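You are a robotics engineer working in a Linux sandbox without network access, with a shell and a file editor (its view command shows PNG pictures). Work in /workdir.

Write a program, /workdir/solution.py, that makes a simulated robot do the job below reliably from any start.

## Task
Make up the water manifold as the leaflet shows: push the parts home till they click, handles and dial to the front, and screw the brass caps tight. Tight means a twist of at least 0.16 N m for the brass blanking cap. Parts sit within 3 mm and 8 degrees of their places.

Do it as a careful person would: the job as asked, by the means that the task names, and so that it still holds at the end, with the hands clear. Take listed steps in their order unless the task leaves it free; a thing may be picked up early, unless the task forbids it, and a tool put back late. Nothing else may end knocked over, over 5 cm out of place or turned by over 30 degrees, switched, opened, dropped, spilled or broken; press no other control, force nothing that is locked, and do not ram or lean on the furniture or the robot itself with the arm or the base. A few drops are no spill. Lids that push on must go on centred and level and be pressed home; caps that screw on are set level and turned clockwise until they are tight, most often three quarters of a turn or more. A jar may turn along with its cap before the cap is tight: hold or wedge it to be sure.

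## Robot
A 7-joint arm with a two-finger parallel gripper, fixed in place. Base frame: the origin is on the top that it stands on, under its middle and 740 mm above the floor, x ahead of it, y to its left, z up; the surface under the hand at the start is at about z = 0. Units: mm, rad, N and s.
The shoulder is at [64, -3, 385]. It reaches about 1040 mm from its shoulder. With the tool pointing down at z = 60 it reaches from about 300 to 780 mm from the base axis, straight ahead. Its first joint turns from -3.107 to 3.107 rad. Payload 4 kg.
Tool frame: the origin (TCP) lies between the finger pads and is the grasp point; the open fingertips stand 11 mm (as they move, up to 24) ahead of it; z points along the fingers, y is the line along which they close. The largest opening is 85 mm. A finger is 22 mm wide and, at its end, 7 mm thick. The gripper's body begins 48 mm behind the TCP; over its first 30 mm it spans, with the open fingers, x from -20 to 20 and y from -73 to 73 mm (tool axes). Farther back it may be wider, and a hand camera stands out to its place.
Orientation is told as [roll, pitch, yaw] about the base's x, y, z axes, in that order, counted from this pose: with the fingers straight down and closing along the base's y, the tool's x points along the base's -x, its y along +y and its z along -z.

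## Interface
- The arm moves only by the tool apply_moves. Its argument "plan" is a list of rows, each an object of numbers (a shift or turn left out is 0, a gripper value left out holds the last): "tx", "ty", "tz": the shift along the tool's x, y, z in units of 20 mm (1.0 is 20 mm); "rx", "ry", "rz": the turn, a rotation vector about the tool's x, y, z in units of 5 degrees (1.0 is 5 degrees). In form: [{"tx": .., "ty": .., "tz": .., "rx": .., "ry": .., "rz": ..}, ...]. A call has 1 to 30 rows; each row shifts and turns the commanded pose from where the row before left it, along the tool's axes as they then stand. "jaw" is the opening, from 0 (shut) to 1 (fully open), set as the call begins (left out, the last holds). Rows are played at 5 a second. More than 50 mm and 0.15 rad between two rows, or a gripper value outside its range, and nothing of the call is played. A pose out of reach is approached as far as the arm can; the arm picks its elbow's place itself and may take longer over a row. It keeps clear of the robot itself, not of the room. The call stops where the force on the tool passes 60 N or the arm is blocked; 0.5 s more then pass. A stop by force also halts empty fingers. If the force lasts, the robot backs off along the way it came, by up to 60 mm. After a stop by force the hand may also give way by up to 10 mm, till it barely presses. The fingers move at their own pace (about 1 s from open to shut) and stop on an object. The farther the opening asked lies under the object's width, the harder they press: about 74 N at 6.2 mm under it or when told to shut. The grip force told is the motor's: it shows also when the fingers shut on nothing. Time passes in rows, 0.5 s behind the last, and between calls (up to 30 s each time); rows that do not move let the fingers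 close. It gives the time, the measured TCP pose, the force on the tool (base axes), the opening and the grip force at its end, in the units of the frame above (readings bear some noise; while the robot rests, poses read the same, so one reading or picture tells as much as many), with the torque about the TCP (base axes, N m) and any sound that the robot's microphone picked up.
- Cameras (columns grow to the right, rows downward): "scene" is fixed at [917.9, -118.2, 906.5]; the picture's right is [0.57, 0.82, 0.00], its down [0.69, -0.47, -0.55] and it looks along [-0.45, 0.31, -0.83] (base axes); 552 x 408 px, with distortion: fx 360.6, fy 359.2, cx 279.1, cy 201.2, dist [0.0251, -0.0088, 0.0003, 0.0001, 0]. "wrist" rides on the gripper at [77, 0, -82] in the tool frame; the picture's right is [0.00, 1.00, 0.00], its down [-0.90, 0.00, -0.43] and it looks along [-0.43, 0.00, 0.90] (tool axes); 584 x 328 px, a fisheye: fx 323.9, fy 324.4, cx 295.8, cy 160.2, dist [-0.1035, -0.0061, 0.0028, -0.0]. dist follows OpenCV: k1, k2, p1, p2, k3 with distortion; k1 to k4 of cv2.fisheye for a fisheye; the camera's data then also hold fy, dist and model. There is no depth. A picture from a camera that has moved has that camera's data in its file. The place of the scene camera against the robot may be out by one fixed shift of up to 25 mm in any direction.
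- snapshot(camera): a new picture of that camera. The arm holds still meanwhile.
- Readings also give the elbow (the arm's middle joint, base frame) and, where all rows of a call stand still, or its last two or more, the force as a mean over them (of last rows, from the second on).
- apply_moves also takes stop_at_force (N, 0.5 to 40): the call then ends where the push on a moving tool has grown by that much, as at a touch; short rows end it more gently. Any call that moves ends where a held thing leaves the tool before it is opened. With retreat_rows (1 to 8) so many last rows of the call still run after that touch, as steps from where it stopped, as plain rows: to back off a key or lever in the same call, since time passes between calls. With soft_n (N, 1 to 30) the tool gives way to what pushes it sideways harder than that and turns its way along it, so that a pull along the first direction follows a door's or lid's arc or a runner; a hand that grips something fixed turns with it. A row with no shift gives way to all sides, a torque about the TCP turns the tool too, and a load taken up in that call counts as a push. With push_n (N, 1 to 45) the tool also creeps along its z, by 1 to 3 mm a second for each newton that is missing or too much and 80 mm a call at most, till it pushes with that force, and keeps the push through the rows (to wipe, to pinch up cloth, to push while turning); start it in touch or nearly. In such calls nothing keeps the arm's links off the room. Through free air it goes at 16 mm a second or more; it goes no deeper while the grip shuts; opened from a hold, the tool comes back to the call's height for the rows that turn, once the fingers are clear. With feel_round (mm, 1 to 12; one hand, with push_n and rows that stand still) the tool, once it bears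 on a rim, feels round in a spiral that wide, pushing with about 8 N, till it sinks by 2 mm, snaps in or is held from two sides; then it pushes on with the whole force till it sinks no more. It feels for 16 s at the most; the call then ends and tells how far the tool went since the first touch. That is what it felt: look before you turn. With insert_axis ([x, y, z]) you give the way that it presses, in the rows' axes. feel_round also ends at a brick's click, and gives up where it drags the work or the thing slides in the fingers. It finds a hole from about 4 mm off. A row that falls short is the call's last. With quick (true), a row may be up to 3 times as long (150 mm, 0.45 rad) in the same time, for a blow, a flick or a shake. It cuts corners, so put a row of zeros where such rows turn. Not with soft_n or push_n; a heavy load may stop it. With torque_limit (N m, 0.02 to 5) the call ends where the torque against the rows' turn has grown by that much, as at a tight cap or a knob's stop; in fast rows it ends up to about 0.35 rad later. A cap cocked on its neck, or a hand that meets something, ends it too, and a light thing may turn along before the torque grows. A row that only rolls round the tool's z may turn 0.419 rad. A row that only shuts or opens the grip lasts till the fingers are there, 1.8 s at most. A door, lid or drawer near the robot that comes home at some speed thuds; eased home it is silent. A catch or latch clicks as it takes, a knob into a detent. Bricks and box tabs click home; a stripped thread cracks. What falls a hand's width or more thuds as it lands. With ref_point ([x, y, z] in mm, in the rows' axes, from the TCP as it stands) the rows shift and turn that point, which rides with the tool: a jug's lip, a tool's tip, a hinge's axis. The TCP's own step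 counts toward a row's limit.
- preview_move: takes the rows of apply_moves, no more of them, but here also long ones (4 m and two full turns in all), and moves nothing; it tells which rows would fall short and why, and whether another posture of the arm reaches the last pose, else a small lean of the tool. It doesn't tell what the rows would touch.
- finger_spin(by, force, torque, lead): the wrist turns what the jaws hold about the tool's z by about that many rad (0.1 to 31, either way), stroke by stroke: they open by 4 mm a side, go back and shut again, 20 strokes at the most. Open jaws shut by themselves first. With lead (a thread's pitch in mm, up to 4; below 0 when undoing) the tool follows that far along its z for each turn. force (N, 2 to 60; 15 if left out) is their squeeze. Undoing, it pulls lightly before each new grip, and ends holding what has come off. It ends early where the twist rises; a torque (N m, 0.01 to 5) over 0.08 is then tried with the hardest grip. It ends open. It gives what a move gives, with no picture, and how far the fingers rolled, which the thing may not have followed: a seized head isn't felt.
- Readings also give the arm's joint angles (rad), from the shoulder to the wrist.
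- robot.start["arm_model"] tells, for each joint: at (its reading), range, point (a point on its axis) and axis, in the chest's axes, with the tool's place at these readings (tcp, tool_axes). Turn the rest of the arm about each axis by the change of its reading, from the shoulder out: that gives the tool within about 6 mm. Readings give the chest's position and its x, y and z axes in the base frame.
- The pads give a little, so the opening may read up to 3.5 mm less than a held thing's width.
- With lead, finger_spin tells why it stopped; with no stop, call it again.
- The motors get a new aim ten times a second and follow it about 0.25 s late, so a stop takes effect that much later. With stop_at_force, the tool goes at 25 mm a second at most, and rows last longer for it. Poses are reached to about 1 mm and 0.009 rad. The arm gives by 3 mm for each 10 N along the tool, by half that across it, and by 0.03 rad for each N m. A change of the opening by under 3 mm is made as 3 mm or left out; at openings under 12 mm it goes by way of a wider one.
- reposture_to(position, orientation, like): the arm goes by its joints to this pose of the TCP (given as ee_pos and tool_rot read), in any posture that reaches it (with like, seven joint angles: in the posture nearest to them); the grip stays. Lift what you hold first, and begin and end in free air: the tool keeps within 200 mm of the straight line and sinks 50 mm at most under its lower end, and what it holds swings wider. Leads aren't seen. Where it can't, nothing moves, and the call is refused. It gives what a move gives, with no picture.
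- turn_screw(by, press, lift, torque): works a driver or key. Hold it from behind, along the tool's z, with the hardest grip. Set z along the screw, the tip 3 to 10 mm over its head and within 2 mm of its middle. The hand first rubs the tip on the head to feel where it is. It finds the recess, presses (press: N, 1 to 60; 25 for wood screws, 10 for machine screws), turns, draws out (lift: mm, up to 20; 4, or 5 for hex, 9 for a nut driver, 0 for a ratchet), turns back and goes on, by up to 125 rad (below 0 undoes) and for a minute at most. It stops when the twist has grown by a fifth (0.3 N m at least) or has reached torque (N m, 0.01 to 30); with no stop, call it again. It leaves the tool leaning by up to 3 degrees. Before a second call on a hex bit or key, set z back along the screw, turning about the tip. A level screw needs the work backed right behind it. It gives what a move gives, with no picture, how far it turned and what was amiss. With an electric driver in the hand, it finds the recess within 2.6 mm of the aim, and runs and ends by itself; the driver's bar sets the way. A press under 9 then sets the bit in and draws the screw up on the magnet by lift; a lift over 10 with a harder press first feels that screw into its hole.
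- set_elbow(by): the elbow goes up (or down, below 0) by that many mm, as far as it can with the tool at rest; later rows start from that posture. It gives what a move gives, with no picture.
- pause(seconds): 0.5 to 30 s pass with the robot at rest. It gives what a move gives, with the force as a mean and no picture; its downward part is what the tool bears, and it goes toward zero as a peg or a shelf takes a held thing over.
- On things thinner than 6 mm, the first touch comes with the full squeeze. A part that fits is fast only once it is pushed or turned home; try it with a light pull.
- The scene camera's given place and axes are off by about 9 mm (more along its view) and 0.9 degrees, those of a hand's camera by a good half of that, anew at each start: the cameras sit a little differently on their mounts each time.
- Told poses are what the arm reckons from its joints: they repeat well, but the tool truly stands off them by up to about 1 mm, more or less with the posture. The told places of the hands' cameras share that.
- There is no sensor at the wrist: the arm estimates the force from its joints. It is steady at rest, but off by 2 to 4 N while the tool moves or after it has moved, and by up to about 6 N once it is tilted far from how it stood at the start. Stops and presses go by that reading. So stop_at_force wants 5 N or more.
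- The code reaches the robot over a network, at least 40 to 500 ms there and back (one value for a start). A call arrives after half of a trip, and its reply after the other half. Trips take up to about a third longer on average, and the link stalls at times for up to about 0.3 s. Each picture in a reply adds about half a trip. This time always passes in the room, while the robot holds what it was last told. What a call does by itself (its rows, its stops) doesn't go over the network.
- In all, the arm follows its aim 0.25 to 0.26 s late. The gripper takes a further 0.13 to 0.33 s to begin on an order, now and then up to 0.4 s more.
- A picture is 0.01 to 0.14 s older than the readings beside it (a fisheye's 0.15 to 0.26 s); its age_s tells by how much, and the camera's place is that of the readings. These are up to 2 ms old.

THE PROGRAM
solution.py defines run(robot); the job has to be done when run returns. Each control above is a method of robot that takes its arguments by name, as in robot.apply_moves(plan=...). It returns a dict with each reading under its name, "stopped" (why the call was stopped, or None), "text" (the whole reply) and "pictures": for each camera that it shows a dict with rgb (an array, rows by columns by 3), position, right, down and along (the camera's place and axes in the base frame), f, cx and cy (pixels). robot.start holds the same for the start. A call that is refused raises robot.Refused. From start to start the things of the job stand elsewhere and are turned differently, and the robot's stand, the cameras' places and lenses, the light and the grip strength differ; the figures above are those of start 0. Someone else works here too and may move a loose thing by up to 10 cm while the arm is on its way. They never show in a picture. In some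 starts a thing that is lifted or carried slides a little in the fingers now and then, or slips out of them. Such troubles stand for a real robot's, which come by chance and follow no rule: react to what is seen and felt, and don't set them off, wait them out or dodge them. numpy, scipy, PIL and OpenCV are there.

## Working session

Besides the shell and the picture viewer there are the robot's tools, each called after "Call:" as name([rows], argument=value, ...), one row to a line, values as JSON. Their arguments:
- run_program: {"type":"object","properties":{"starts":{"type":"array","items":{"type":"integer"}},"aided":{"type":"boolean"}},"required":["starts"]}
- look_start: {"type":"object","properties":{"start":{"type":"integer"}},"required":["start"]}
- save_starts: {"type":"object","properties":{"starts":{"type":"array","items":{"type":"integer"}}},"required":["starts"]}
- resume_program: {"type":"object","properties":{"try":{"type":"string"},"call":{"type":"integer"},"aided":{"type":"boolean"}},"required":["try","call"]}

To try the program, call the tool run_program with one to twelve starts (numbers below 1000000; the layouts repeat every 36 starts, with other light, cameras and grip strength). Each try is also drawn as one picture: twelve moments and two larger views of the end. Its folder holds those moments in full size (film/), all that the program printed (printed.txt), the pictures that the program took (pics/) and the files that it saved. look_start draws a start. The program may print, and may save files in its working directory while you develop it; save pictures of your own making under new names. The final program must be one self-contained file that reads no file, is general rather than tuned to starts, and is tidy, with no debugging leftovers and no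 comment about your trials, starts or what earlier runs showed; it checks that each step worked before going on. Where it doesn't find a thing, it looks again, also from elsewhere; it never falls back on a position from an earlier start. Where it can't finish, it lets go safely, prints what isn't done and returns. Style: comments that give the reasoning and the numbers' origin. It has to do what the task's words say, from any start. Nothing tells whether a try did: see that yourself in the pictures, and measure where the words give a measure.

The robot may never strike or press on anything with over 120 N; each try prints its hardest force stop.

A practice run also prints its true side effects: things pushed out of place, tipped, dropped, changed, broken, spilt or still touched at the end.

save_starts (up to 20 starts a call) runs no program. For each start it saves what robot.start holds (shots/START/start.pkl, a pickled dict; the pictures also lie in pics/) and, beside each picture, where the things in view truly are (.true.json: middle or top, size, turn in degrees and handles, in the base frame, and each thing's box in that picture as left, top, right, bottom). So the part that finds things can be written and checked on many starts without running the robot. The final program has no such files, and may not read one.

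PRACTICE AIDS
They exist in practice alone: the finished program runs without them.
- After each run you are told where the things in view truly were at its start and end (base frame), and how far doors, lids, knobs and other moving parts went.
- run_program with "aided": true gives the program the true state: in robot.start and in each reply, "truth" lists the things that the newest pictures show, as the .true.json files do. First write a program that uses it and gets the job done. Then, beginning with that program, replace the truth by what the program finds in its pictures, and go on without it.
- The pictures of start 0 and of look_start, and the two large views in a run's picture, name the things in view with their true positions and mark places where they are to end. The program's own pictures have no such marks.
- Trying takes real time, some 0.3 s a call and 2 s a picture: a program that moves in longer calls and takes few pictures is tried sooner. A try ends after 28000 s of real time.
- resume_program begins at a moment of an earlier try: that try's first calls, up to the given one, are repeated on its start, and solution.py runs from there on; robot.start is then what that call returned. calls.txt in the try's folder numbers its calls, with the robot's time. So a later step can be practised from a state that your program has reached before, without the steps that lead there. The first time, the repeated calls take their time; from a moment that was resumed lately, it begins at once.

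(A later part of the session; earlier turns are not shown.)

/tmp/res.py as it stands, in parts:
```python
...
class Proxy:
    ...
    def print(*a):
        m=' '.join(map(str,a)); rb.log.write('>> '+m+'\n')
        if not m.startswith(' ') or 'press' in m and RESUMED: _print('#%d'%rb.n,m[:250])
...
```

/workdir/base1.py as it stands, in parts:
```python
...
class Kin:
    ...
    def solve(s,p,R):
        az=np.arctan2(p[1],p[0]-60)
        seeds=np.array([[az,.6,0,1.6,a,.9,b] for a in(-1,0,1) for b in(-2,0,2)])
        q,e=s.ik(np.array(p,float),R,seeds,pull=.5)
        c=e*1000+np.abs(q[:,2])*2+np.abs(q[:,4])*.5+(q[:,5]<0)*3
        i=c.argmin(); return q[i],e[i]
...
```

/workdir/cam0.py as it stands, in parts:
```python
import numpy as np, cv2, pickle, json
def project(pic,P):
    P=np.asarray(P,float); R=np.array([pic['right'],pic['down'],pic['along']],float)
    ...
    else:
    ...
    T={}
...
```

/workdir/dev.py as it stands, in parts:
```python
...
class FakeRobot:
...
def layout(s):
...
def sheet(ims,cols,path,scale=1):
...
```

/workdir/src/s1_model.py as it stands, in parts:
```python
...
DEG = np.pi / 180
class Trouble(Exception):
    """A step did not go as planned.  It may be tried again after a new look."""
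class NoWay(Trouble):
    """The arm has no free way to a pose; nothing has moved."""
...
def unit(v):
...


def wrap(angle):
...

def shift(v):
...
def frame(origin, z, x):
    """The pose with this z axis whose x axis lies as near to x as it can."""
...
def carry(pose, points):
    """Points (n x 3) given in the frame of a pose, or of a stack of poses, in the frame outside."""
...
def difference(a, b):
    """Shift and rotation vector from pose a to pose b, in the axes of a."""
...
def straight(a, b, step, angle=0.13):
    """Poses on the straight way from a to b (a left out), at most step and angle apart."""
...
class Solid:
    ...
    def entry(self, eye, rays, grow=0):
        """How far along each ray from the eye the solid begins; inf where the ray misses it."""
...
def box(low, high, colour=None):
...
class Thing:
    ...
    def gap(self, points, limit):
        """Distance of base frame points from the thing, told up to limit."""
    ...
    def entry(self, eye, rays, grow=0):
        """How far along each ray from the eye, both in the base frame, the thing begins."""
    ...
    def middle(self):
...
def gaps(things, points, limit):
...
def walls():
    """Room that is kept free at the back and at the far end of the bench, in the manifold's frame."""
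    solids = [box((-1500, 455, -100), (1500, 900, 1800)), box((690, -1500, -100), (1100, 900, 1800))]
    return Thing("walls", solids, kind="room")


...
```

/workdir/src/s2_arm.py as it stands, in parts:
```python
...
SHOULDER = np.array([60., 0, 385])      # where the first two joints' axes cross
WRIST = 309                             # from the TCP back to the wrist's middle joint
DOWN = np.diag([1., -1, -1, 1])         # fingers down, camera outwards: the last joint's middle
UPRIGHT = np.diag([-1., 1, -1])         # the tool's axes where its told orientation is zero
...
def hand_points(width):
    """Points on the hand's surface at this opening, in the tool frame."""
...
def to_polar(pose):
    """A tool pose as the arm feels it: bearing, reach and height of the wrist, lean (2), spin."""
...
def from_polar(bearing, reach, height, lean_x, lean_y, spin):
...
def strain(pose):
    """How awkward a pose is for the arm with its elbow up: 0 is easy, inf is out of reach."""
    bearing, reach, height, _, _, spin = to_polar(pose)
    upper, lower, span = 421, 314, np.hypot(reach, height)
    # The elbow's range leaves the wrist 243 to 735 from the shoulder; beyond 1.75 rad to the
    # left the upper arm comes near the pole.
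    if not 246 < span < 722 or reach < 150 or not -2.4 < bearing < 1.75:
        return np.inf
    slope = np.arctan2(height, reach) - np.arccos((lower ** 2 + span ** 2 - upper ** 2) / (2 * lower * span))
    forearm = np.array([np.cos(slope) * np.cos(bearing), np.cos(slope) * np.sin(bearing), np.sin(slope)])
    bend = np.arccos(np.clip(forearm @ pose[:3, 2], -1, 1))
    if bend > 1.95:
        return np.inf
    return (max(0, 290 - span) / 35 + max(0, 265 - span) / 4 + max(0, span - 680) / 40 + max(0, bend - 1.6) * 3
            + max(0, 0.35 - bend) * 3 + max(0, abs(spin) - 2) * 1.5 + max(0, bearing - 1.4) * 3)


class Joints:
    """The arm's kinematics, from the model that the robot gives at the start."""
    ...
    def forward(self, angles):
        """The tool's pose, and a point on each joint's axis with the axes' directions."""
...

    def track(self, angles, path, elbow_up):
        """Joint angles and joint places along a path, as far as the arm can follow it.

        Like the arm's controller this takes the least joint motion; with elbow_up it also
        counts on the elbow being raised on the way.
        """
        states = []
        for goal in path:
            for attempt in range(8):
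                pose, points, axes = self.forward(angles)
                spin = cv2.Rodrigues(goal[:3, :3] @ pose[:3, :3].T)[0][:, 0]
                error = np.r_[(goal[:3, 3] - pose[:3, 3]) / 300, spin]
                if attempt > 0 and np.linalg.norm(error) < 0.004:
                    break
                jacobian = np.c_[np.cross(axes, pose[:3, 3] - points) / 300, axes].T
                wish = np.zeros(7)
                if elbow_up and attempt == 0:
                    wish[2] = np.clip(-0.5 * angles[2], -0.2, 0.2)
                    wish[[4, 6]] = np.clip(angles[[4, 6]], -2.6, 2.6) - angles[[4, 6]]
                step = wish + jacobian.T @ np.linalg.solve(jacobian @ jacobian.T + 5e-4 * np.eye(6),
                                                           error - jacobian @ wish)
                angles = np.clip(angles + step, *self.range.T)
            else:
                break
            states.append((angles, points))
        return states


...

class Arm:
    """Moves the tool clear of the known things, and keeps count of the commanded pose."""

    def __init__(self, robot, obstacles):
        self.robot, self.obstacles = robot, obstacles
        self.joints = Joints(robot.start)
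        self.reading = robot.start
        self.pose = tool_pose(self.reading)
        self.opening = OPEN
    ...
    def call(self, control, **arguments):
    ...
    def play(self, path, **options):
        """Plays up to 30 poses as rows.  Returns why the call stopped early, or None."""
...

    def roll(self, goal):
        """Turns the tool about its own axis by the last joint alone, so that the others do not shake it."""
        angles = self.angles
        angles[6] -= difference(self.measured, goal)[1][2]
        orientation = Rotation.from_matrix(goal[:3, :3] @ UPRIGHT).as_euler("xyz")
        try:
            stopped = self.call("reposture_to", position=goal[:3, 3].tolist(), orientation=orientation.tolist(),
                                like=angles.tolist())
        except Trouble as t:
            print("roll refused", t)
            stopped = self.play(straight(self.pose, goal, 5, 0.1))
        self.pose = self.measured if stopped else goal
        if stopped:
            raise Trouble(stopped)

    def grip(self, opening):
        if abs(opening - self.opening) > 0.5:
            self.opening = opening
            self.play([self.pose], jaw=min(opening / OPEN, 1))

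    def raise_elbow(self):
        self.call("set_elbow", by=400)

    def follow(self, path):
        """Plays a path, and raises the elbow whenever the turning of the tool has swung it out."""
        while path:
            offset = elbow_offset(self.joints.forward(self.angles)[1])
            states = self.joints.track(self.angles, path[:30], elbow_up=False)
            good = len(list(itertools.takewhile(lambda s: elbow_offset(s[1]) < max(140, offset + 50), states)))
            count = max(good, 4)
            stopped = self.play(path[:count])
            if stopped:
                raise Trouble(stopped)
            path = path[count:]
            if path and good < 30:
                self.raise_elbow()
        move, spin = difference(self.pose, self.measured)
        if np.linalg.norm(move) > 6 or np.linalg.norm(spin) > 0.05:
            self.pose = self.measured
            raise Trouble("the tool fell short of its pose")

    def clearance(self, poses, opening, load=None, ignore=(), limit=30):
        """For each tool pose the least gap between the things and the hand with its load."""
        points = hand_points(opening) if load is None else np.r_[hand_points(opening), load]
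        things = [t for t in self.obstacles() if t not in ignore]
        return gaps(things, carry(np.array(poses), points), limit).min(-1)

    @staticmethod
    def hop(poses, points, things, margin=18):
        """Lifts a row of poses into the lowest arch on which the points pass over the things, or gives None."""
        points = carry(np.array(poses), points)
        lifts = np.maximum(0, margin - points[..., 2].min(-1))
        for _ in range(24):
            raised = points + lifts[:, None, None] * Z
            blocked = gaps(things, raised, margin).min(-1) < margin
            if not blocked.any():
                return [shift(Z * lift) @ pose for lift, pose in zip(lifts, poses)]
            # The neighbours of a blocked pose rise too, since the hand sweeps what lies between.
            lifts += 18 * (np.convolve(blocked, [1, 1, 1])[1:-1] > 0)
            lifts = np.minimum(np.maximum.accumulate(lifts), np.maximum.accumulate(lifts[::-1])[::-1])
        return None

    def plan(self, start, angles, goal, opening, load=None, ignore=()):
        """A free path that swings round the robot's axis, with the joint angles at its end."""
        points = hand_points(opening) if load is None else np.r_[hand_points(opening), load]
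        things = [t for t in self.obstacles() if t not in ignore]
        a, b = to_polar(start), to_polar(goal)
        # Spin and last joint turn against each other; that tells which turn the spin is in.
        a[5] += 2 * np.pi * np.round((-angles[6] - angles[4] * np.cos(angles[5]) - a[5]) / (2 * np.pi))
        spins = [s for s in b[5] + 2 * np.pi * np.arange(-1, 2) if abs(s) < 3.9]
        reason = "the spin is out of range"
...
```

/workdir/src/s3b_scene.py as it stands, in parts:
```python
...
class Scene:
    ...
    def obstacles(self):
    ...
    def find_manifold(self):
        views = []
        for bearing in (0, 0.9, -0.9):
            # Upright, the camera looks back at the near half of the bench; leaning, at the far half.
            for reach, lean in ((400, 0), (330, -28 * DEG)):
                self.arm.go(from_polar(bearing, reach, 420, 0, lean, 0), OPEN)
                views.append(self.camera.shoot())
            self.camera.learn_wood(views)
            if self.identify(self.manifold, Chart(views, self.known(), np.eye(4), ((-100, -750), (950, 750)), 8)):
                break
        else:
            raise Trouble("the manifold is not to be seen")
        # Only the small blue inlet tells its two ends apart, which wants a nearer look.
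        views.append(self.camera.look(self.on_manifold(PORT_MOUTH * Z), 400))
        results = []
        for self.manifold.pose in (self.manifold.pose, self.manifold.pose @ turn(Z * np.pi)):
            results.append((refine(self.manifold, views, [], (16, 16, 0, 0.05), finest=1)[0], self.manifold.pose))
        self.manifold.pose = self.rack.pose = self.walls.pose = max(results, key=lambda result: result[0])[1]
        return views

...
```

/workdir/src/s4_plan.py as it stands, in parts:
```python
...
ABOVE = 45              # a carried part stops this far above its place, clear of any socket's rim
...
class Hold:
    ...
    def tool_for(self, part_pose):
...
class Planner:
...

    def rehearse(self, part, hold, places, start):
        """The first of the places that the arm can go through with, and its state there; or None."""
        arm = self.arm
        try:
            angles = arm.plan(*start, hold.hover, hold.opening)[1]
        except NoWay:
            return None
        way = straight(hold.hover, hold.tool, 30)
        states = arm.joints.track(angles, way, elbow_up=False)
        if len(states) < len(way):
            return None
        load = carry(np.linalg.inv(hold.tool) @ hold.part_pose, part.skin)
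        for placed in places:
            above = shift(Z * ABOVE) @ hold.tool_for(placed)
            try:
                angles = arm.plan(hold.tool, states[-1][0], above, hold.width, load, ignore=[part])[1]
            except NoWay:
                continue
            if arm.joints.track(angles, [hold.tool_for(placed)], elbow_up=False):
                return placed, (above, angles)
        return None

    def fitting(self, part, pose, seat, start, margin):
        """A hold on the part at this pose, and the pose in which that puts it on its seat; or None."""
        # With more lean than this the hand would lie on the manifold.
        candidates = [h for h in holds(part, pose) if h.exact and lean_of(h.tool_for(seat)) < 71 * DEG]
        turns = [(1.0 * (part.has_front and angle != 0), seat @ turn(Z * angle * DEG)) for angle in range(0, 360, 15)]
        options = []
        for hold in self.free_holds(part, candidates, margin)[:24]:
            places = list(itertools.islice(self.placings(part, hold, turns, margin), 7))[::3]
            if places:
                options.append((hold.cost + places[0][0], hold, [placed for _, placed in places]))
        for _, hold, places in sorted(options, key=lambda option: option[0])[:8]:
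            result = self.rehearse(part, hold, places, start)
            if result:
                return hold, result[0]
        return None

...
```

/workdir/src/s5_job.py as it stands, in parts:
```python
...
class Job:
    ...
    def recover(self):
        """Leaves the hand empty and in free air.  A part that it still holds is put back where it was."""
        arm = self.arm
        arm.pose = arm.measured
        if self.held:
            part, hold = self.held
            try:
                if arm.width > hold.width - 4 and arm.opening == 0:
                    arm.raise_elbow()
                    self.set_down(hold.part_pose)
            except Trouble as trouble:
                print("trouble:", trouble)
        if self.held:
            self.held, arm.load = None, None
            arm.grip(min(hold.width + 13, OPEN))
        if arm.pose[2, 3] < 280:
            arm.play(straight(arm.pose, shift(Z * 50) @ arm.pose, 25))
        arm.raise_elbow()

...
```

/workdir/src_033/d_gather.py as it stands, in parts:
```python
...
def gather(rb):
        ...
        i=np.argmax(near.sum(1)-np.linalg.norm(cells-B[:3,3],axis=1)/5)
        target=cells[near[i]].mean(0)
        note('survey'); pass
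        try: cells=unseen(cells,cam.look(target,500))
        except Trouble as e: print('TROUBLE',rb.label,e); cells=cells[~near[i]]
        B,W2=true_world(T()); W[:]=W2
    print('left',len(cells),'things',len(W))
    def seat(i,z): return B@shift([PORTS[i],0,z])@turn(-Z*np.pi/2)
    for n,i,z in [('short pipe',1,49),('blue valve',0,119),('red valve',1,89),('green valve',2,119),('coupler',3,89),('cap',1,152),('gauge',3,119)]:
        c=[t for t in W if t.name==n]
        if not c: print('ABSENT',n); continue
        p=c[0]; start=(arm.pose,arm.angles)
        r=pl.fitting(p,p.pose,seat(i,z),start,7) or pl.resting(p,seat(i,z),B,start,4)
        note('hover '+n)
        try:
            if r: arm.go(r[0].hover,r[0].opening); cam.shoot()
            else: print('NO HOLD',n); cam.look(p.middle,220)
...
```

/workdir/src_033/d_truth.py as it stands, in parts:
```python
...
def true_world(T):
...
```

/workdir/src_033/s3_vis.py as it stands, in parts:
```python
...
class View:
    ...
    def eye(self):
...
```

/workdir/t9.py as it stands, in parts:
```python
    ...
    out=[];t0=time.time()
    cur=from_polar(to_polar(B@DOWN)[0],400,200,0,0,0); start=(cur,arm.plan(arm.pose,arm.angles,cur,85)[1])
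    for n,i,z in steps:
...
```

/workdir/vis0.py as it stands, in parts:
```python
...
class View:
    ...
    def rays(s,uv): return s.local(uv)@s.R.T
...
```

View /workdir/v/a.png

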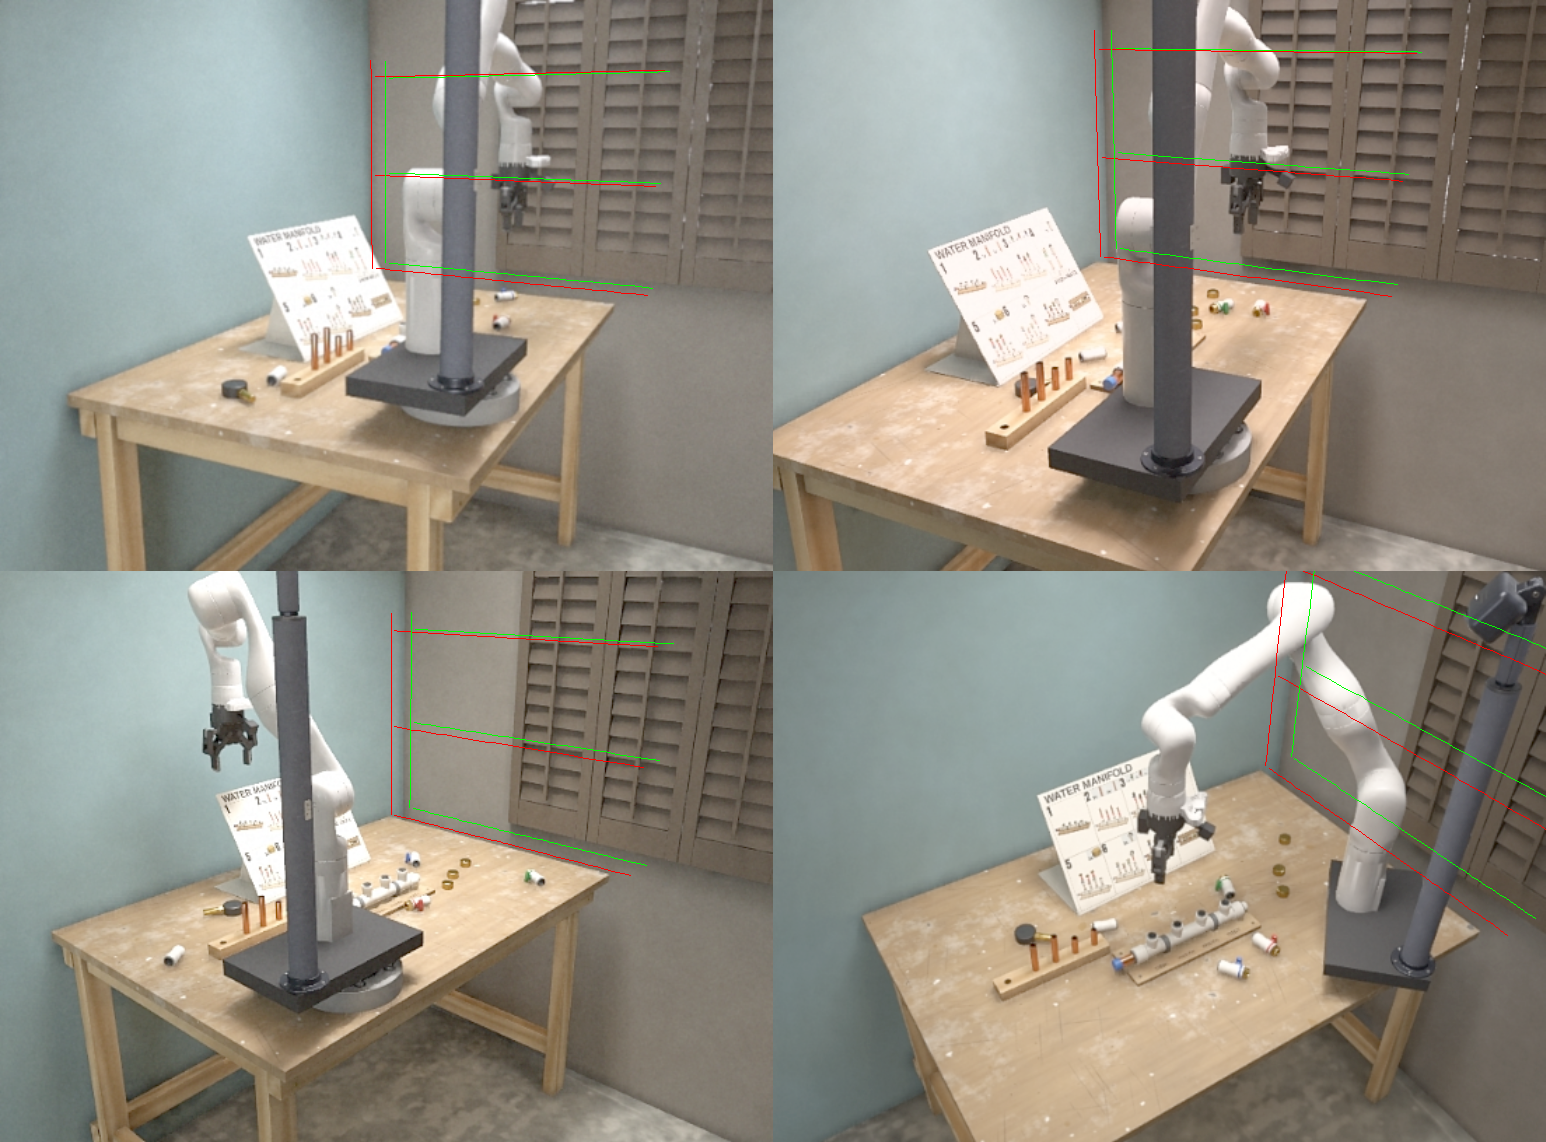

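```bash
cd /workdir; cp -r src src_045
python - <<'E'
import re
p='/workdir/src/s1_model.py'; s=open(p).read()
s=s.replace('''    solids = [box((-1500, 455, -100), (1500, 900, 1800)), box((690, -1500, -100), (1100, 900, 1800))]''','''    solids = [box((-1500, 445, -100), (1500, 900, 1800)), box((595, -1500, -100), (1100, 900, 1800))]''')
s=s.replace('"""Room that is kept free at the back and at the far end of the bench, in the manifold\'s frame."""','"""The wall behind the bench and the shutters at its far end, in the manifold\'s frame."""')
open(p,'w').write(s)
p='/workdir/src/s2_arm.py'; s=open(p).read()
s=s.replace('''WRIST = 309                             # from the TCP back to the wrist's middle joint
''','''UPPER_ARM, FOREARM = 421, 314
WRIST = 309                             # from the TCP back to the wrist's middle joint
''')
s=s.replace('''    upper, lower, span = 421, 314, np.hypot(reach, height)
''','''    span = np.hypot(reach, height)
''').replace('''np.arccos((lower ** 2 + span ** 2 - upper ** 2) / (2 * lower * span))''','''np.arccos((FOREARM ** 2 + span ** 2 - UPPER_ARM ** 2) / (2 * FOREARM * span))''')
a=s.index("    def track(self"); b=s.index("class Arm:")
s=s[:a]+'''    def track(self, angles, path):
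        """The joint angles at the end of a path, or None where the arm cannot follow it.

        Like the arm's controller this takes the least joint motion.
        """
        for goal in path:
            for _ in range(8):
                pose, points, axes = self.forward(angles)
                spin = cv2.Rodrigues(goal[:3, :3] @ pose[:3, :3].T)[0][:, 0]
                error = np.r_[(goal[:3, 3] - pose[:3, 3]) / 300, spin]
                if np.linalg.norm(error) < 0.004:
                    break
                jacobian = np.c_[np.cross(axes, pose[:3, 3] - points) / 300, axes].T
                step = jacobian.T @ np.linalg.solve(jacobian @ jacobian.T + 5e-4 * np.eye(6), error)
                angles = np.clip(angles + step, *self.range.T)
            else:
                return None
        return angles

    def postures(self, pose, near):
        """Joint angles for a tool pose, the easiest first.  They differ in the elbow's swing and the wrist's flip."""
        wrist = pose[:3, 3] - WRIST * pose[:3, 2] - SHOULDER
        cosine = (wrist @ wrist - UPPER_ARM ** 2 - FOREARM ** 2) / (2 * UPPER_ARM * FOREARM)
        options = []
        for swing in np.arange(-3, 4) * 0.35:
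            angles = np.array([0, 0, swing, np.arccos(np.clip(cosine, -1, 1)), 0, 0, 0])
            x, y, z = self.forward(angles)[1][5] - SHOULDER
            ahead = np.sqrt(max(wrist[:2] @ wrist[:2] - y * y, 0))
            angles[0] = np.arctan2(wrist[1], wrist[0]) - np.arctan2(y, ahead)
            angles[1] = np.arctan2(ahead, wrist[2]) - np.arctan2(x, z)
            # The wrist's three joints turn about the tool's -z, -y and -z.
            rest = self.forward(angles)[0][:3, :3].T @ pose[:3, :3]
            hand = np.array([np.arctan2(rest[1, 2], rest[0, 2]), np.arccos(np.clip(rest[2, 2], -1, 1)),
                             np.arctan2(rest[2, 1], -rest[2, 0])])
            for wrist_angles in (-hand, wrap(hand * [-1, 1, -1] + [np.pi, 0, np.pi])):
                posture = np.r_[angles[:4], wrist_angles]
                # Short moves from there want room to the joints' ends and to the pole, and a bent wrist.
                cramped = np.maximum(0, np.abs(posture[4:]) - (1.5, 1.7, 2.3)).sum() + max(0, posture[0] - 1.2)
                cost = abs(swing) + 3 * cramped + 3 * max(0, 0.35 - hand[1]) + 0.1 * np.abs(posture - near).max()
                options.append((cost, posture))
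        for _, posture in sorted(options, key=lambda option: option[0])[:9]:
            exact = self.track(np.clip(posture, *self.range.T), [pose])
            if exact is not None:
                yield exact


def link_points(points):
    """Points along the upper arm and the forearm, which are about 50 mm in radius."""
    return np.r_[np.linspace(points[2], points[3], 6), np.linspace(points[3], points[5], 9)]


'''+s[b:]
a=s.index("    def roll(self"); b=s.index("    def grip(self")
s=s[:a]+'''    def swing(self, goal, posture):
        """Takes the tool to a pose by turning each joint evenly to its angle in the posture."""
        orientation = Rotation.from_matrix(goal[:3, :3] @ UPRIGHT).as_euler("xyz")
        try:
            stopped = self.call("reposture_to", position=goal[:3, 3].tolist(), orientation=orientation.tolist(),
                                like=posture.tolist())
        except Trouble as t:
            print("swing refused", self.angles.round(2).tolist(), posture.round(2).tolist(), t)
            # The robot wants more room to itself for this than for rows, which can go the same way.
            way = [self.pose] + [self.joints.forward(q)[0] for q in np.linspace(self.angles, posture, 9)[1:-1]] + [goal]
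            return self.follow([pose for a, b in zip(way, way[1:]) for pose in straight(a, b, 30)])
        self.pose = self.measured if stopped else goal
        if stopped:
            raise Trouble(stopped)

    def roll(self, goal):
        """Turns the tool about its own axis by the last joint alone, so that the others do not shake it."""
        self.swing(goal, self.angles - np.eye(7)[6] * difference(self.measured, goal)[1][2])

'''+s[b:]
a=s.index("    def raise_elbow(self"); b=s.index("    def clearance(self")
s=s[:a]+'''    def follow(self, path):
        """Plays a path that is expected to meet nothing."""
        for first in range(0, len(path), 30):
            stopped = self.play(path[first:first + 30])
            if stopped:
                raise Trouble(stopped)
        move, spin = difference(self.pose, self.measured)
        if np.linalg.norm(move) > 6 or np.linalg.norm(spin) > 0.05:
            self.pose = self.measured
            raise Trouble("the tool fell short of its pose")

'''+s[b:]
s=s.replace("def hop(poses, points, things, margin=18):","def hop(poses, points, things, margin=20):")
a=s.index("    def plan(self")
s=s[:a]+'''    def can_swing(self, angles, posture, points, things):
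        """Whether the hand's points and the arm's links stay clear on the even way between two postures."""
        count = int(np.abs(posture - angles) @ (24, 24, 12, 18, 8, 10, 4)) + 2       # the hand then steps by some 30 mm
        tools, places, _ = map(np.array, zip(*map(self.joints.forward, np.linspace(angles, posture, count))))
        way = tools[:, :3, 3]
        # The robot allows such a move to stray by 200 mm from the straight line, and to sag by 50.
        if (np.linalg.norm(way - np.linspace(way[0], way[-1], count), axis=1).max() > 170
                or way[:, 2].min() < way[[0, -1], 2].min() - 35):
            return False
        links, points = np.array([link_points(p) for p in places[1:]]), carry(tools[1:], points)
        return (gaps([t for t in things if t.name != "stand"], links, 70).min() >= 70
                and points[..., 2].min() > 13 and gaps(things, points, 13).min() >= 13)

    def swings(self, angles, arch, points, things):
        """Poses with their postures that lead to the arch's end: at once if that is free, else by way of its middle."""
        postures = list(itertools.islice(self.joints.postures(arch[-1], angles), 5))
        for posture in postures[:2] if len(arch) > 1 else postures:
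            if self.can_swing(angles, posture, points, things):
                return [(arch[-1], posture)]
        if len(arch) == 1 or not postures:
            raise NoWay("something stands in the arm's way" if postures else "the way is out of reach")
        first = self.swings(angles, arch[:len(arch) // 2], points, things)
        return first + self.swings(first[-1][1], arch[len(arch) // 2:], points, things)

    def plan(self, start, angles, goal, opening, load=None, ignore=()):
        """A free way up, round the robot's axis and down: its top at the start, its swings, its last posture.

        The long part goes by the joints, since rows would let the elbow sag and the wrist flip over.
        """
        points = hand_points(opening) if load is None else np.r_[hand_points(opening), load]
        things = [t for t in self.obstacles() if t not in ignore]
        a, b = to_polar(start), to_polar(goal)
        change = np.abs(b - a)
        length = change[0] * max(a[1], b[1]) + np.hypot(*change[1:3]) + 150 * np.hypot(*change[3:5])
        count = int(max(length / 42, (np.linalg.norm(change[3:]) + change[0]) / 0.16)) + 2
        arch = self.hop([from_polar(*p) for p in np.linspace(a, b, count)], points, things)
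        if arch is None:
            raise NoWay("something stands in the hand's way")
        angles = self.joints.track(angles, straight(start, arch[0], 40))
        if angles is not None:
            swings = self.swings(angles, arch[1:], points, things)
            angles = self.joints.track(swings[-1][1], straight(arch[-1], goal, 40))
        if angles is None:
            raise NoWay("the way is out of reach")
        return arch[0], swings, angles

    def go(self, goal, opening=None):
        """Travels to a pose over whatever stands between.  An empty hand takes the opening on the way."""
        width = self.width if opening is None else max(opening, self.width)
        top, swings, _ = self.plan(self.pose, self.angles, goal, width, self.load)
        if top[2, 3] > self.pose[2, 3] + 1:
            self.move(top)
        if opening is not None:
            self.grip(opening)
        for pose, posture in swings:
            self.swing(pose, posture)
        if goal[2, 3] < self.pose[2, 3] - 1:
            self.move(goal)
'''
open(p,'w').write(s)
p='/workdir/src/s4_plan.py'; s=open(p).read()
a=s.index("    def rehearse("); b=s.index("    def fitting(")
s=s[:a]+'''    def rehearse(self, part, hold, places, start):
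        """The first of the places that the arm can go through with, and its state there; or None."""
        arm = self.arm
        try:
            gripping = arm.joints.track(arm.plan(*start, hold.hover, hold.opening)[2], straight(hold.hover, hold.tool, 30))
        except NoWay:
            return None
        load = carry(np.linalg.inv(hold.tool) @ hold.part_pose, part.skin)
        for placed in places if gripping is not None else ():
            above = shift(Z * ABOVE) @ hold.tool_for(placed)
            try:
                angles = arm.plan(hold.tool, gripping, above, hold.width, load, ignore=[part])[2]
            except NoWay:
                continue
            if arm.joints.track(angles, [hold.tool_for(placed)]) is not None:
                return placed, (above, angles)
        return None

'''+s[b:]
open(p,'w').write(s)
p='/workdir/src/s5_job.py'; s=open(p).read()
s=s.replace("                    arm.raise_elbow()\n","").replace("        arm.raise_elbow()\n","")
open(p,'w').write(s)
E
sed -i 's/cur,85)\[1\])/cur,85)[2])/' t9.py
cat > t.py <<'E'
from dev import *
st=cam0.load(0); arm=Arm(FakeRobot(st),lambda:[]); J=arm.joints
rng=np.random.default_rng(0); n=0;t=time.time()
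for k in range(8):
    P=from_polar(rng.uniform(-1,1.6),rng.uniform(250,650),rng.uniform(-50,300),*rng.uniform(-.7,.7,2),rng.uniform(-2.5,2.5))
    ps=list(J.postures(P,arm.angles)); print(round(strain(P),1),len(ps),ps[:1],np.abs(J.forward(ps[0])[0]-P).max().round(2) if ps else '')
print(time.time()-t)
E
export OMP_NUM_THREADS=1 OPENBLAS_NUM_THREADS=1; python t.py; (time python t9.py $(seq 0 17)) > o1.txt 2>&1 & export OMP_NUM_THREADS=1 OPENBLAS_NUM_THREADS=1; timeout 550 python t9.py $(seq 18 35) > o2.txt 2>&1; cat o1.txt o2.txt
```

```text
0.1 8 [array([ 1.15,  0.98,  0.71,  2.18,  0.23,  0.57, -2.2 ])] 0.07
0.7 9 [array([ 0.2 ,  0.85, -0.7 ,  1.41, -0.18,  1.36,  2.33])] 0.04
0.0 9 [array([ 1.23,  0.08,  0.  ,  2.24,  0.44,  1.38, -0.41])] 0.72
0.0 9 [array([-0.22,  0.9 ,  0.  ,  1.95,  0.83,  0.74, -1.48])] 0.57
0.0 9 [array([ 0.6 ,  0.26,  0.  ,  1.66, -0.66,  1.54, -0.62])] 0.37
0.0 9 [array([ 0.79,  0.8 ,  0.  ,  2.01, -0.72,  0.48,  1.61])] 0.47
0.0 9 [array([0.26, 0.77, 0.  , 0.88, 0.2 , 1.59, 0.89])] 0.74
0.0 9 [array([ 0.54,  0.56,  0.  ,  2.04, -1.37,  0.54,  0.61])] 0.34
0.0401463508605957
0 15s red v:rest7(2s) gauge:rest7(2s)
1 16s blue :rest2(2s) green:rest7(2s) gauge:rest7(2s)
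2 20s blue :rest7(2s) red v:rest7(4s) green:rest7(2s) gauge:rest7(3s)
Traceback (most recent call last):
  File "/workdir/t9.py", line 9, in <module>
    cur=from_polar(to_polar(B@DOWN)[0],400,200,0,0,0); start=(cur,arm.plan(arm.pose,arm.angles,cur,85)[2])
                                                                  ~~~~~~~~^^^^^^^^^^^^^^^^^^^^^^^^^^^^
  File "/workdir/src/s2_arm.py", line 333, in plan
    swings = self.swings(angles, arch[1:], points, things)
  File "/workdir/src/s2_arm.py", line 314, in swings
    first = self.swings(angles, arch[:len(arch) // 2], points, things)
  File "/workdir/src/s2_arm.py", line 314, in swings
    first = self.swings(angles, arch[:len(arch) // 2], points, things)
  File "/workdir/src/s2_arm.py", line 314, in swings
    first = self.swings(angles, arch[:len(arch) // 2], points, things)
  File "/workdir/src/s2_arm.py", line 313, in swings
    raise NoWay("something stands in the arm's way" if postures else "the way is out of reach")
NoWay: something stands in the arm's way

real	0m51.928s
user	0m51.325s
sys	0m0.123s
18 13s 
19 27s blue :rest7(5s) red v:rest7(2s) green:rest2(3s) coupl:rest2(4s) gauge:rest7(4s)
20 20s blue :rest7(3s) red v:rest7(3s) GAUGE:FAIL(0,r562)
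21 19s blue :rest7(1s) red v:rest2(4s) gauge:rest7(2s)
22 26s blue :rest7(4s) red v:rest2(4s) green:rest7(1s) gauge:rest7(8s)
23 13s red v:rest7(2s)
24 13s 
25 16s BLUE VALVE:FAIL(0,r158)
26 13s 
27 18s blue :rest7(3s) red v:rest7(3s)
28 15s blue :rest7(1s) red v:rest7(1s) gauge:rest7(3s)
29 20s blue :rest7(1s) red v:rest7(2s) gauge:rest7(6s)
30 19s blue :rest7(4s) red v:rest7(2s) gauge:rest7(4s)
31 21s blue :rest7(2s) red v:rest2(2s) green:rest2(2s) gauge:rest7(5s)
32 14s 
33 14s blue :rest7(1s) green:rest7(2s)
34 16s blue :rest7(4s) red v:rest7(1s) green:rest7(1s)
35 20s blue :rest7(2s) red v:rest7(3s) green:rest2(3s) GAUGE:FAIL(0,r637)
```

```bash
cd /workdir; export OMP_NUM_THREADS=1 OPENBLAS_NUM_THREADS=1; cat > t.py <<'E'
from dev import *
for s in range(36):
    st=cam0.load(s); B,W=true_world(layout(s)); arm=Arm(FakeRobot(st),lambda:W)
    L=link_points(arm.joints.forward(arm.angles)[1]); g={t.name:round(t.gap(L,200).min()) for t in W if t.name!='stand' and t.gap(L,200).min()<130}
    h={t.name:round(t.gap(carry(arm.pose,hand_points(85)),200).min()) for t in W if t.gap(carry(arm.pose,hand_points(85)),200).min()<40}
    # the two first looks
    out=[]
    q=arm.angles; P=arm.pose
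    for b in (0,0.9,-0.9):
      for reach,lean in ((400,0),(330,-28*DEG)):
        G=from_polar(b,reach,420,0,lean,0); q=next(arm.joints.postures(G,q)); L=link_points(arm.joints.forward(q)[1])
        w=[t for t in W if t.name=='walls'][0]; out.append(round(min(w.gap(L,300).min()-50,w.gap(carry(G,hand_points(85)),300).min())))
    if g or h or min(out)<100: print(s,arm.angles,g,h,out)
E
python t.py; cat src/d_truth.py | head -40
```

```text
1 [-0.44  0.65 -0.95  1.44  0.53  1.32  2.6 ] {} {} [243, 232, 250, 250, 121, 94]
2 [-0.1   0.37 -0.77  1.66  0.27  1.23  2.4 ] {} {} [102, 75, 250, 250, -90, -104]
3 [-0.51  0.74 -1.03  1.53  0.66  1.24  2.53] {'walls': 63} {} [136, 136, 184, 157, -196, -211]
5 [-0.26  0.52  0.46  1.49 -0.24  1.18 -2.39] {} {} [102, 75, 250, 250, 250, 250]
6 [ 0.2   0.59  0.77  1.56 -0.44  1.17 -2.48] {} {} [243, 232, 121, 94, 250, 250]
8 [-1.05  0.35  0.09  1.65 -0.03  1.15 -1.99] {} {} [243, 232, 121, 94, 250, 250]
9 [ 0.24  0.63  0.89  1.43 -0.49  1.32 -2.46] {'walls': 112} {} [102, 75, 250, 250, 250, 250]
10 [-0.67  0.52  0.11  1.46 -0.06  1.16 -2.35] {'walls': 118} {} [243, 232, 250, 250, 121, 94]
14 [-0.35  0.76 -0.98  1.41  0.64  1.3   2.47] {} {} [244, 232, 121, 94, 250, 250]
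16 [-0.22  0.64 -0.87  1.46  0.5   1.28  2.44] {} {} [244, 233, 121, 95, 250, 250]
19 [-0.04  0.58 -0.71  1.44  0.38  1.26  2.43] {} {} [244, 232, 121, 94, 250, 250]
21 [-0.98  0.32  0.07  1.62 -0.03  1.2  -2.09] {} {} [243, 232, 250, 250, 121, 94]
22 [ 0.21  0.55  0.85  1.46 -0.41  1.32 -2.48] {} {} [102, 75, 250, 250, 250, 250]
23 [-0.29  0.51  0.43  1.6  -0.24  1.08 -2.37] {} {} [243, 232, 121, 94, 250, 250]
25 [-0.31  0.39  0.39  1.69 -0.17  1.09 -2.38] {} {} [243, 232, 250, 250, 121, 94]
26 [-1.53  0.46  0.06  1.66 -0.03  1.03 -1.54] {} {} [102, 75, 250, 250, 250, 250]
27 [-0.12  0.6  -0.75  1.45  0.42  1.25  2.47] {} {} [102, 75, 250, 250, 10, -4]
28 [-1.25  0.41  0.09  1.68 -0.04  1.06 -1.79] {} {} [243, 232, 121, 94, 250, 250]
29 [ 0.02  0.54 -0.6   1.69  0.35  1.02  2.4 ] {} {} [229, 204, 250, 216, 121, 95]
30 [-0.57  0.58 -1.1   1.64  0.54  1.26  2.51] {} {} [244, 232, 121, 95, 250, 250]
31 [ 0.93  0.31 -0.07  1.59  0.02  1.25  2.14] {} {} [229, 204, 250, 216, 121, 95]
32 [-0.5   0.35  0.25  1.75 -0.1   1.05 -2.36] {} {} [102, 75, 250, 250, 250, 250]
33 [-1.53  0.56  0.08  1.55 -0.05  1.03 -1.52] {} {} [102, 75, 250, 250, 250, 250]
34 [-1.17  0.34  0.07  1.59 -0.03  1.2  -1.89] {} {} [102, 75, 250, 250, 250, 250]
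35 [-0.48  0.77 -1.08  1.63  0.72  1.19  2.37] {} {} [229, 204, 250, 216, 121, 95]

def true_bench(T):
    L=np.array([t['centre'][:2] for t in T if t['name'].startswith('long')]); S=np.array([t['centre'][:2] for t in T if t['name'].startswith('short')])
    d=S.mean(0)-L.mean(0); yaw=np.round(np.arctan2(d[1],d[0])/(np.pi/4))*np.pi/4
    c=np.r_[L,S].mean(0)
    return on_bench(c[0],c[1],yaw)@shift([267.5,-85,0])
def true_things(T):
    """model things from a truth list"""
    out=[]
    for t in T:
        n=t['name']; c=np.array(t['centre'],float); yaw=t['yaw']*DEG
        if 'pipe' in n:
            p=pipe(n.split()[0]+' pipe',96 if 'long' in n else 66); p.rest='racked'; p.pose=shift([c[0],c[1],6]); out.append(p); continue
        elif 'valve' in n:
            p=valve(n.split()[0]); p.rest='lying'; g=on_bench(c[0],c[1],yaw+np.pi/2)@shift([0,-7,0])
        elif 'coupler' in n:
            p=coupler(); p.rest='lying'; g=on_bench(c[0],c[1],yaw+np.pi/2)
        elif 'cap' in n:
            p=cap(); p.rest='standing'; g=on_bench(c[0],c[1],0)
        elif 'gauge' in n:
            p=gauge(); p.rest='lying' if t['tilt']>45 else 'standing'; g=on_bench(c[0],c[1],yaw-np.pi/2)
        else:
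            p=leaflet(); p.pose=on_bench(c[0],c[1],yaw); out.append(p); continue
        p.pose=g@p.rests[p.rest]; out.append(p)
    return out
def true_world(T):
    B=true_bench(T); m=manifold(); m.pose=B; w=walls(); w.pose=B
    rk=rack(); rk.pose=B
    th=true_things(T)
    if not any(t.name=='leaflet' for t in th):
        l=leaflet(); l.pose=B@on_bench(-10,300,0); th.append(l)
    return B,[m,w,rk,stand()]+th
```

```bash
cd /workdir; export OMP_NUM_THREADS=1 OPENBLAS_NUM_THREADS=1; python - <<'E'
p='/workdir/src/s2_arm.py'; s=open(p).read()
old=s[s.index("        links, points = np.array([link_points(p) for p in places[1:]])"):s.index("    def swings(")]
new='''        links = gaps([t for t in things if t.name != "stand"], np.array([link_points(p) for p in places]), 70).min(-1)
        points = carry(tools[1:], points)
        # An arm that stands too near to something may still move away from it.
        return links.min() >= links[0] and points[..., 2].min() > 13 and gaps(things, points, 13).min() >= 13

'''
s=s.replace(old,new); open(p,'w').write(s)
p='/workdir/src/s3b_scene.py'; s=open(p).read()
s=s.replace('''        for bearing in (0, 0.9, -0.9):
            # Upright,''','''        # The walls are not known yet, but there is room straight ahead and where the arm stands now.
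        for bearing in to_polar(self.arm.pose)[0] * np.array([0, 0.5, 1]):
            # Upright,''')
open(p,'w').write(s)
E
(timeout 560 python t9.py $(seq 3 10)) > o1.txt 2>&1 & timeout 550 python t9.py $(seq 11 17) > o2.txt 2>&1; wait; cat o1.txt o2.txt
```

```text
3 17s gauge:rest7(3s)
4 16s red v:rest7(4s) green:rest7(2s)
5 23s blue :rest7(5s) COUPLER:FAIL(0,r296) gauge:rest7(5s)
6 19s green:rest7(2s) gauge:rest7(7s)
7 21s blue :rest7(1s) red v:rest7(4s) coupl:rest7(4s) gauge:rest7(4s)
8 24s BLUE VALVE:FAIL(1,r528) green:rest7(1s) gauge:rest7(4s)
9 15s 
10 19s gauge:rest7(5s)
11 19s red v:rest7(7s) green:rest7(1s)
12 40s red v:fit2(2s) green:rest7(21s) coupl:rest2(5s) gauge:rest7(5s)
13 16s gauge:rest7(3s)
14 38s red v:rest7(20s)
15 22s blue :rest2(3s) red v:rest7(5s) GREEN VALVE:FAIL(0,r800) gauge:rest7(4s)
16 19s blue :rest7(3s) red v:rest7(2s) green:rest7(2s) coupl:fit2(2s) gauge:rest7(2s)
17 13s 
```

```bash
cd /workdir; export OMP_NUM_THREADS=1 OPENBLAS_NUM_THREADS=1; cat >> dev.py <<'E'
def topview(W,c,r=150,k=1.6,tools=()):
    n=int(2*r*k); ax=np.linspace(-r,r,n); im=np.full((n,n,3),(190,160,120),np.uint8); top=np.zeros((n,n))
    COL=dict(white=(240,240,240),dark=(30,30,30),brass=(200,170,40),polished=(230,200,40),copper=(190,90,40),blue=(0,60,220),red=(220,0,0),green=(0,150,40),plain=(150,120,80),dial=(255,255,255))
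    eye=np.r_[c[:2],1e5]; P=np.stack(np.meshgrid(c[0]+ax,c[1]-ax),-1).reshape(-1,2); rays=unit(np.c_[P,np.zeros(len(P))]-eye)
    for t in W:
        if t.pose is None: continue
        e=(eye-t.pose[:3,3])@t.pose[:3,:3]; rr=rays@t.pose[:3,:3]
        for s in t.solids:
            z=(1e5-s.entry(e,rr)).reshape(n,n); m=z>top; top[m]=z[m]; im[m]=COL.get(s.colour,(90,90,110))
    for T,w in tools:
        for p in carry(T,hand_points(w)):
            if p[2]<60: cv2.circle(im,(int((p[0]-c[0]+r)*k),int((c[1]-p[1]+r)*k)),1,(255,0,255),-1)
    d=unit(SHOULDER[:2]-c[:2]); cv2.arrowedLine(im,(40,40),(int(40+30*d[0]),int(40-30*d[1])),(0,0,0),2)
    return im
E
cat > t.py <<'E'
from dev import *
ims=[]
for l,n in ((5,'coupler'),(8,'blue valve'),(15,'green valve'),(20,'gauge'),(25,'blue valve'),(35,'gauge')):
    B,W=true_world(layout(l)); p=[t for t in W if t.name==n][0]
    im=topview(W,p.middle); cv2.putText(im,f'{l} {n}',(90,30),0,0.8,(0,0,0),2); ims.append(im); print(l,p.middle,carry(np.linalg.inv(B),p.middle[None]))
sheet(ims,3,'v/a.png')
E
python t.py
```

```text
5 [342.  -91.   13.5] [[-228.5  129.    13.5]]
8 [ 485.91 -311.41   14.11] [[144.27 -89.3   14.11]]
15 [751.33 403.15  14.11] [[281.83 240.15  14.11]]
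20 [ 602. -147.   12.] [[-221.5   34.    12. ]]
25 [200.64 -71.13  14.11] [[188.93 -20.52  14.11]]
35 [671. 180.  12.] [[-221.18  134.14   12.  ]]
```

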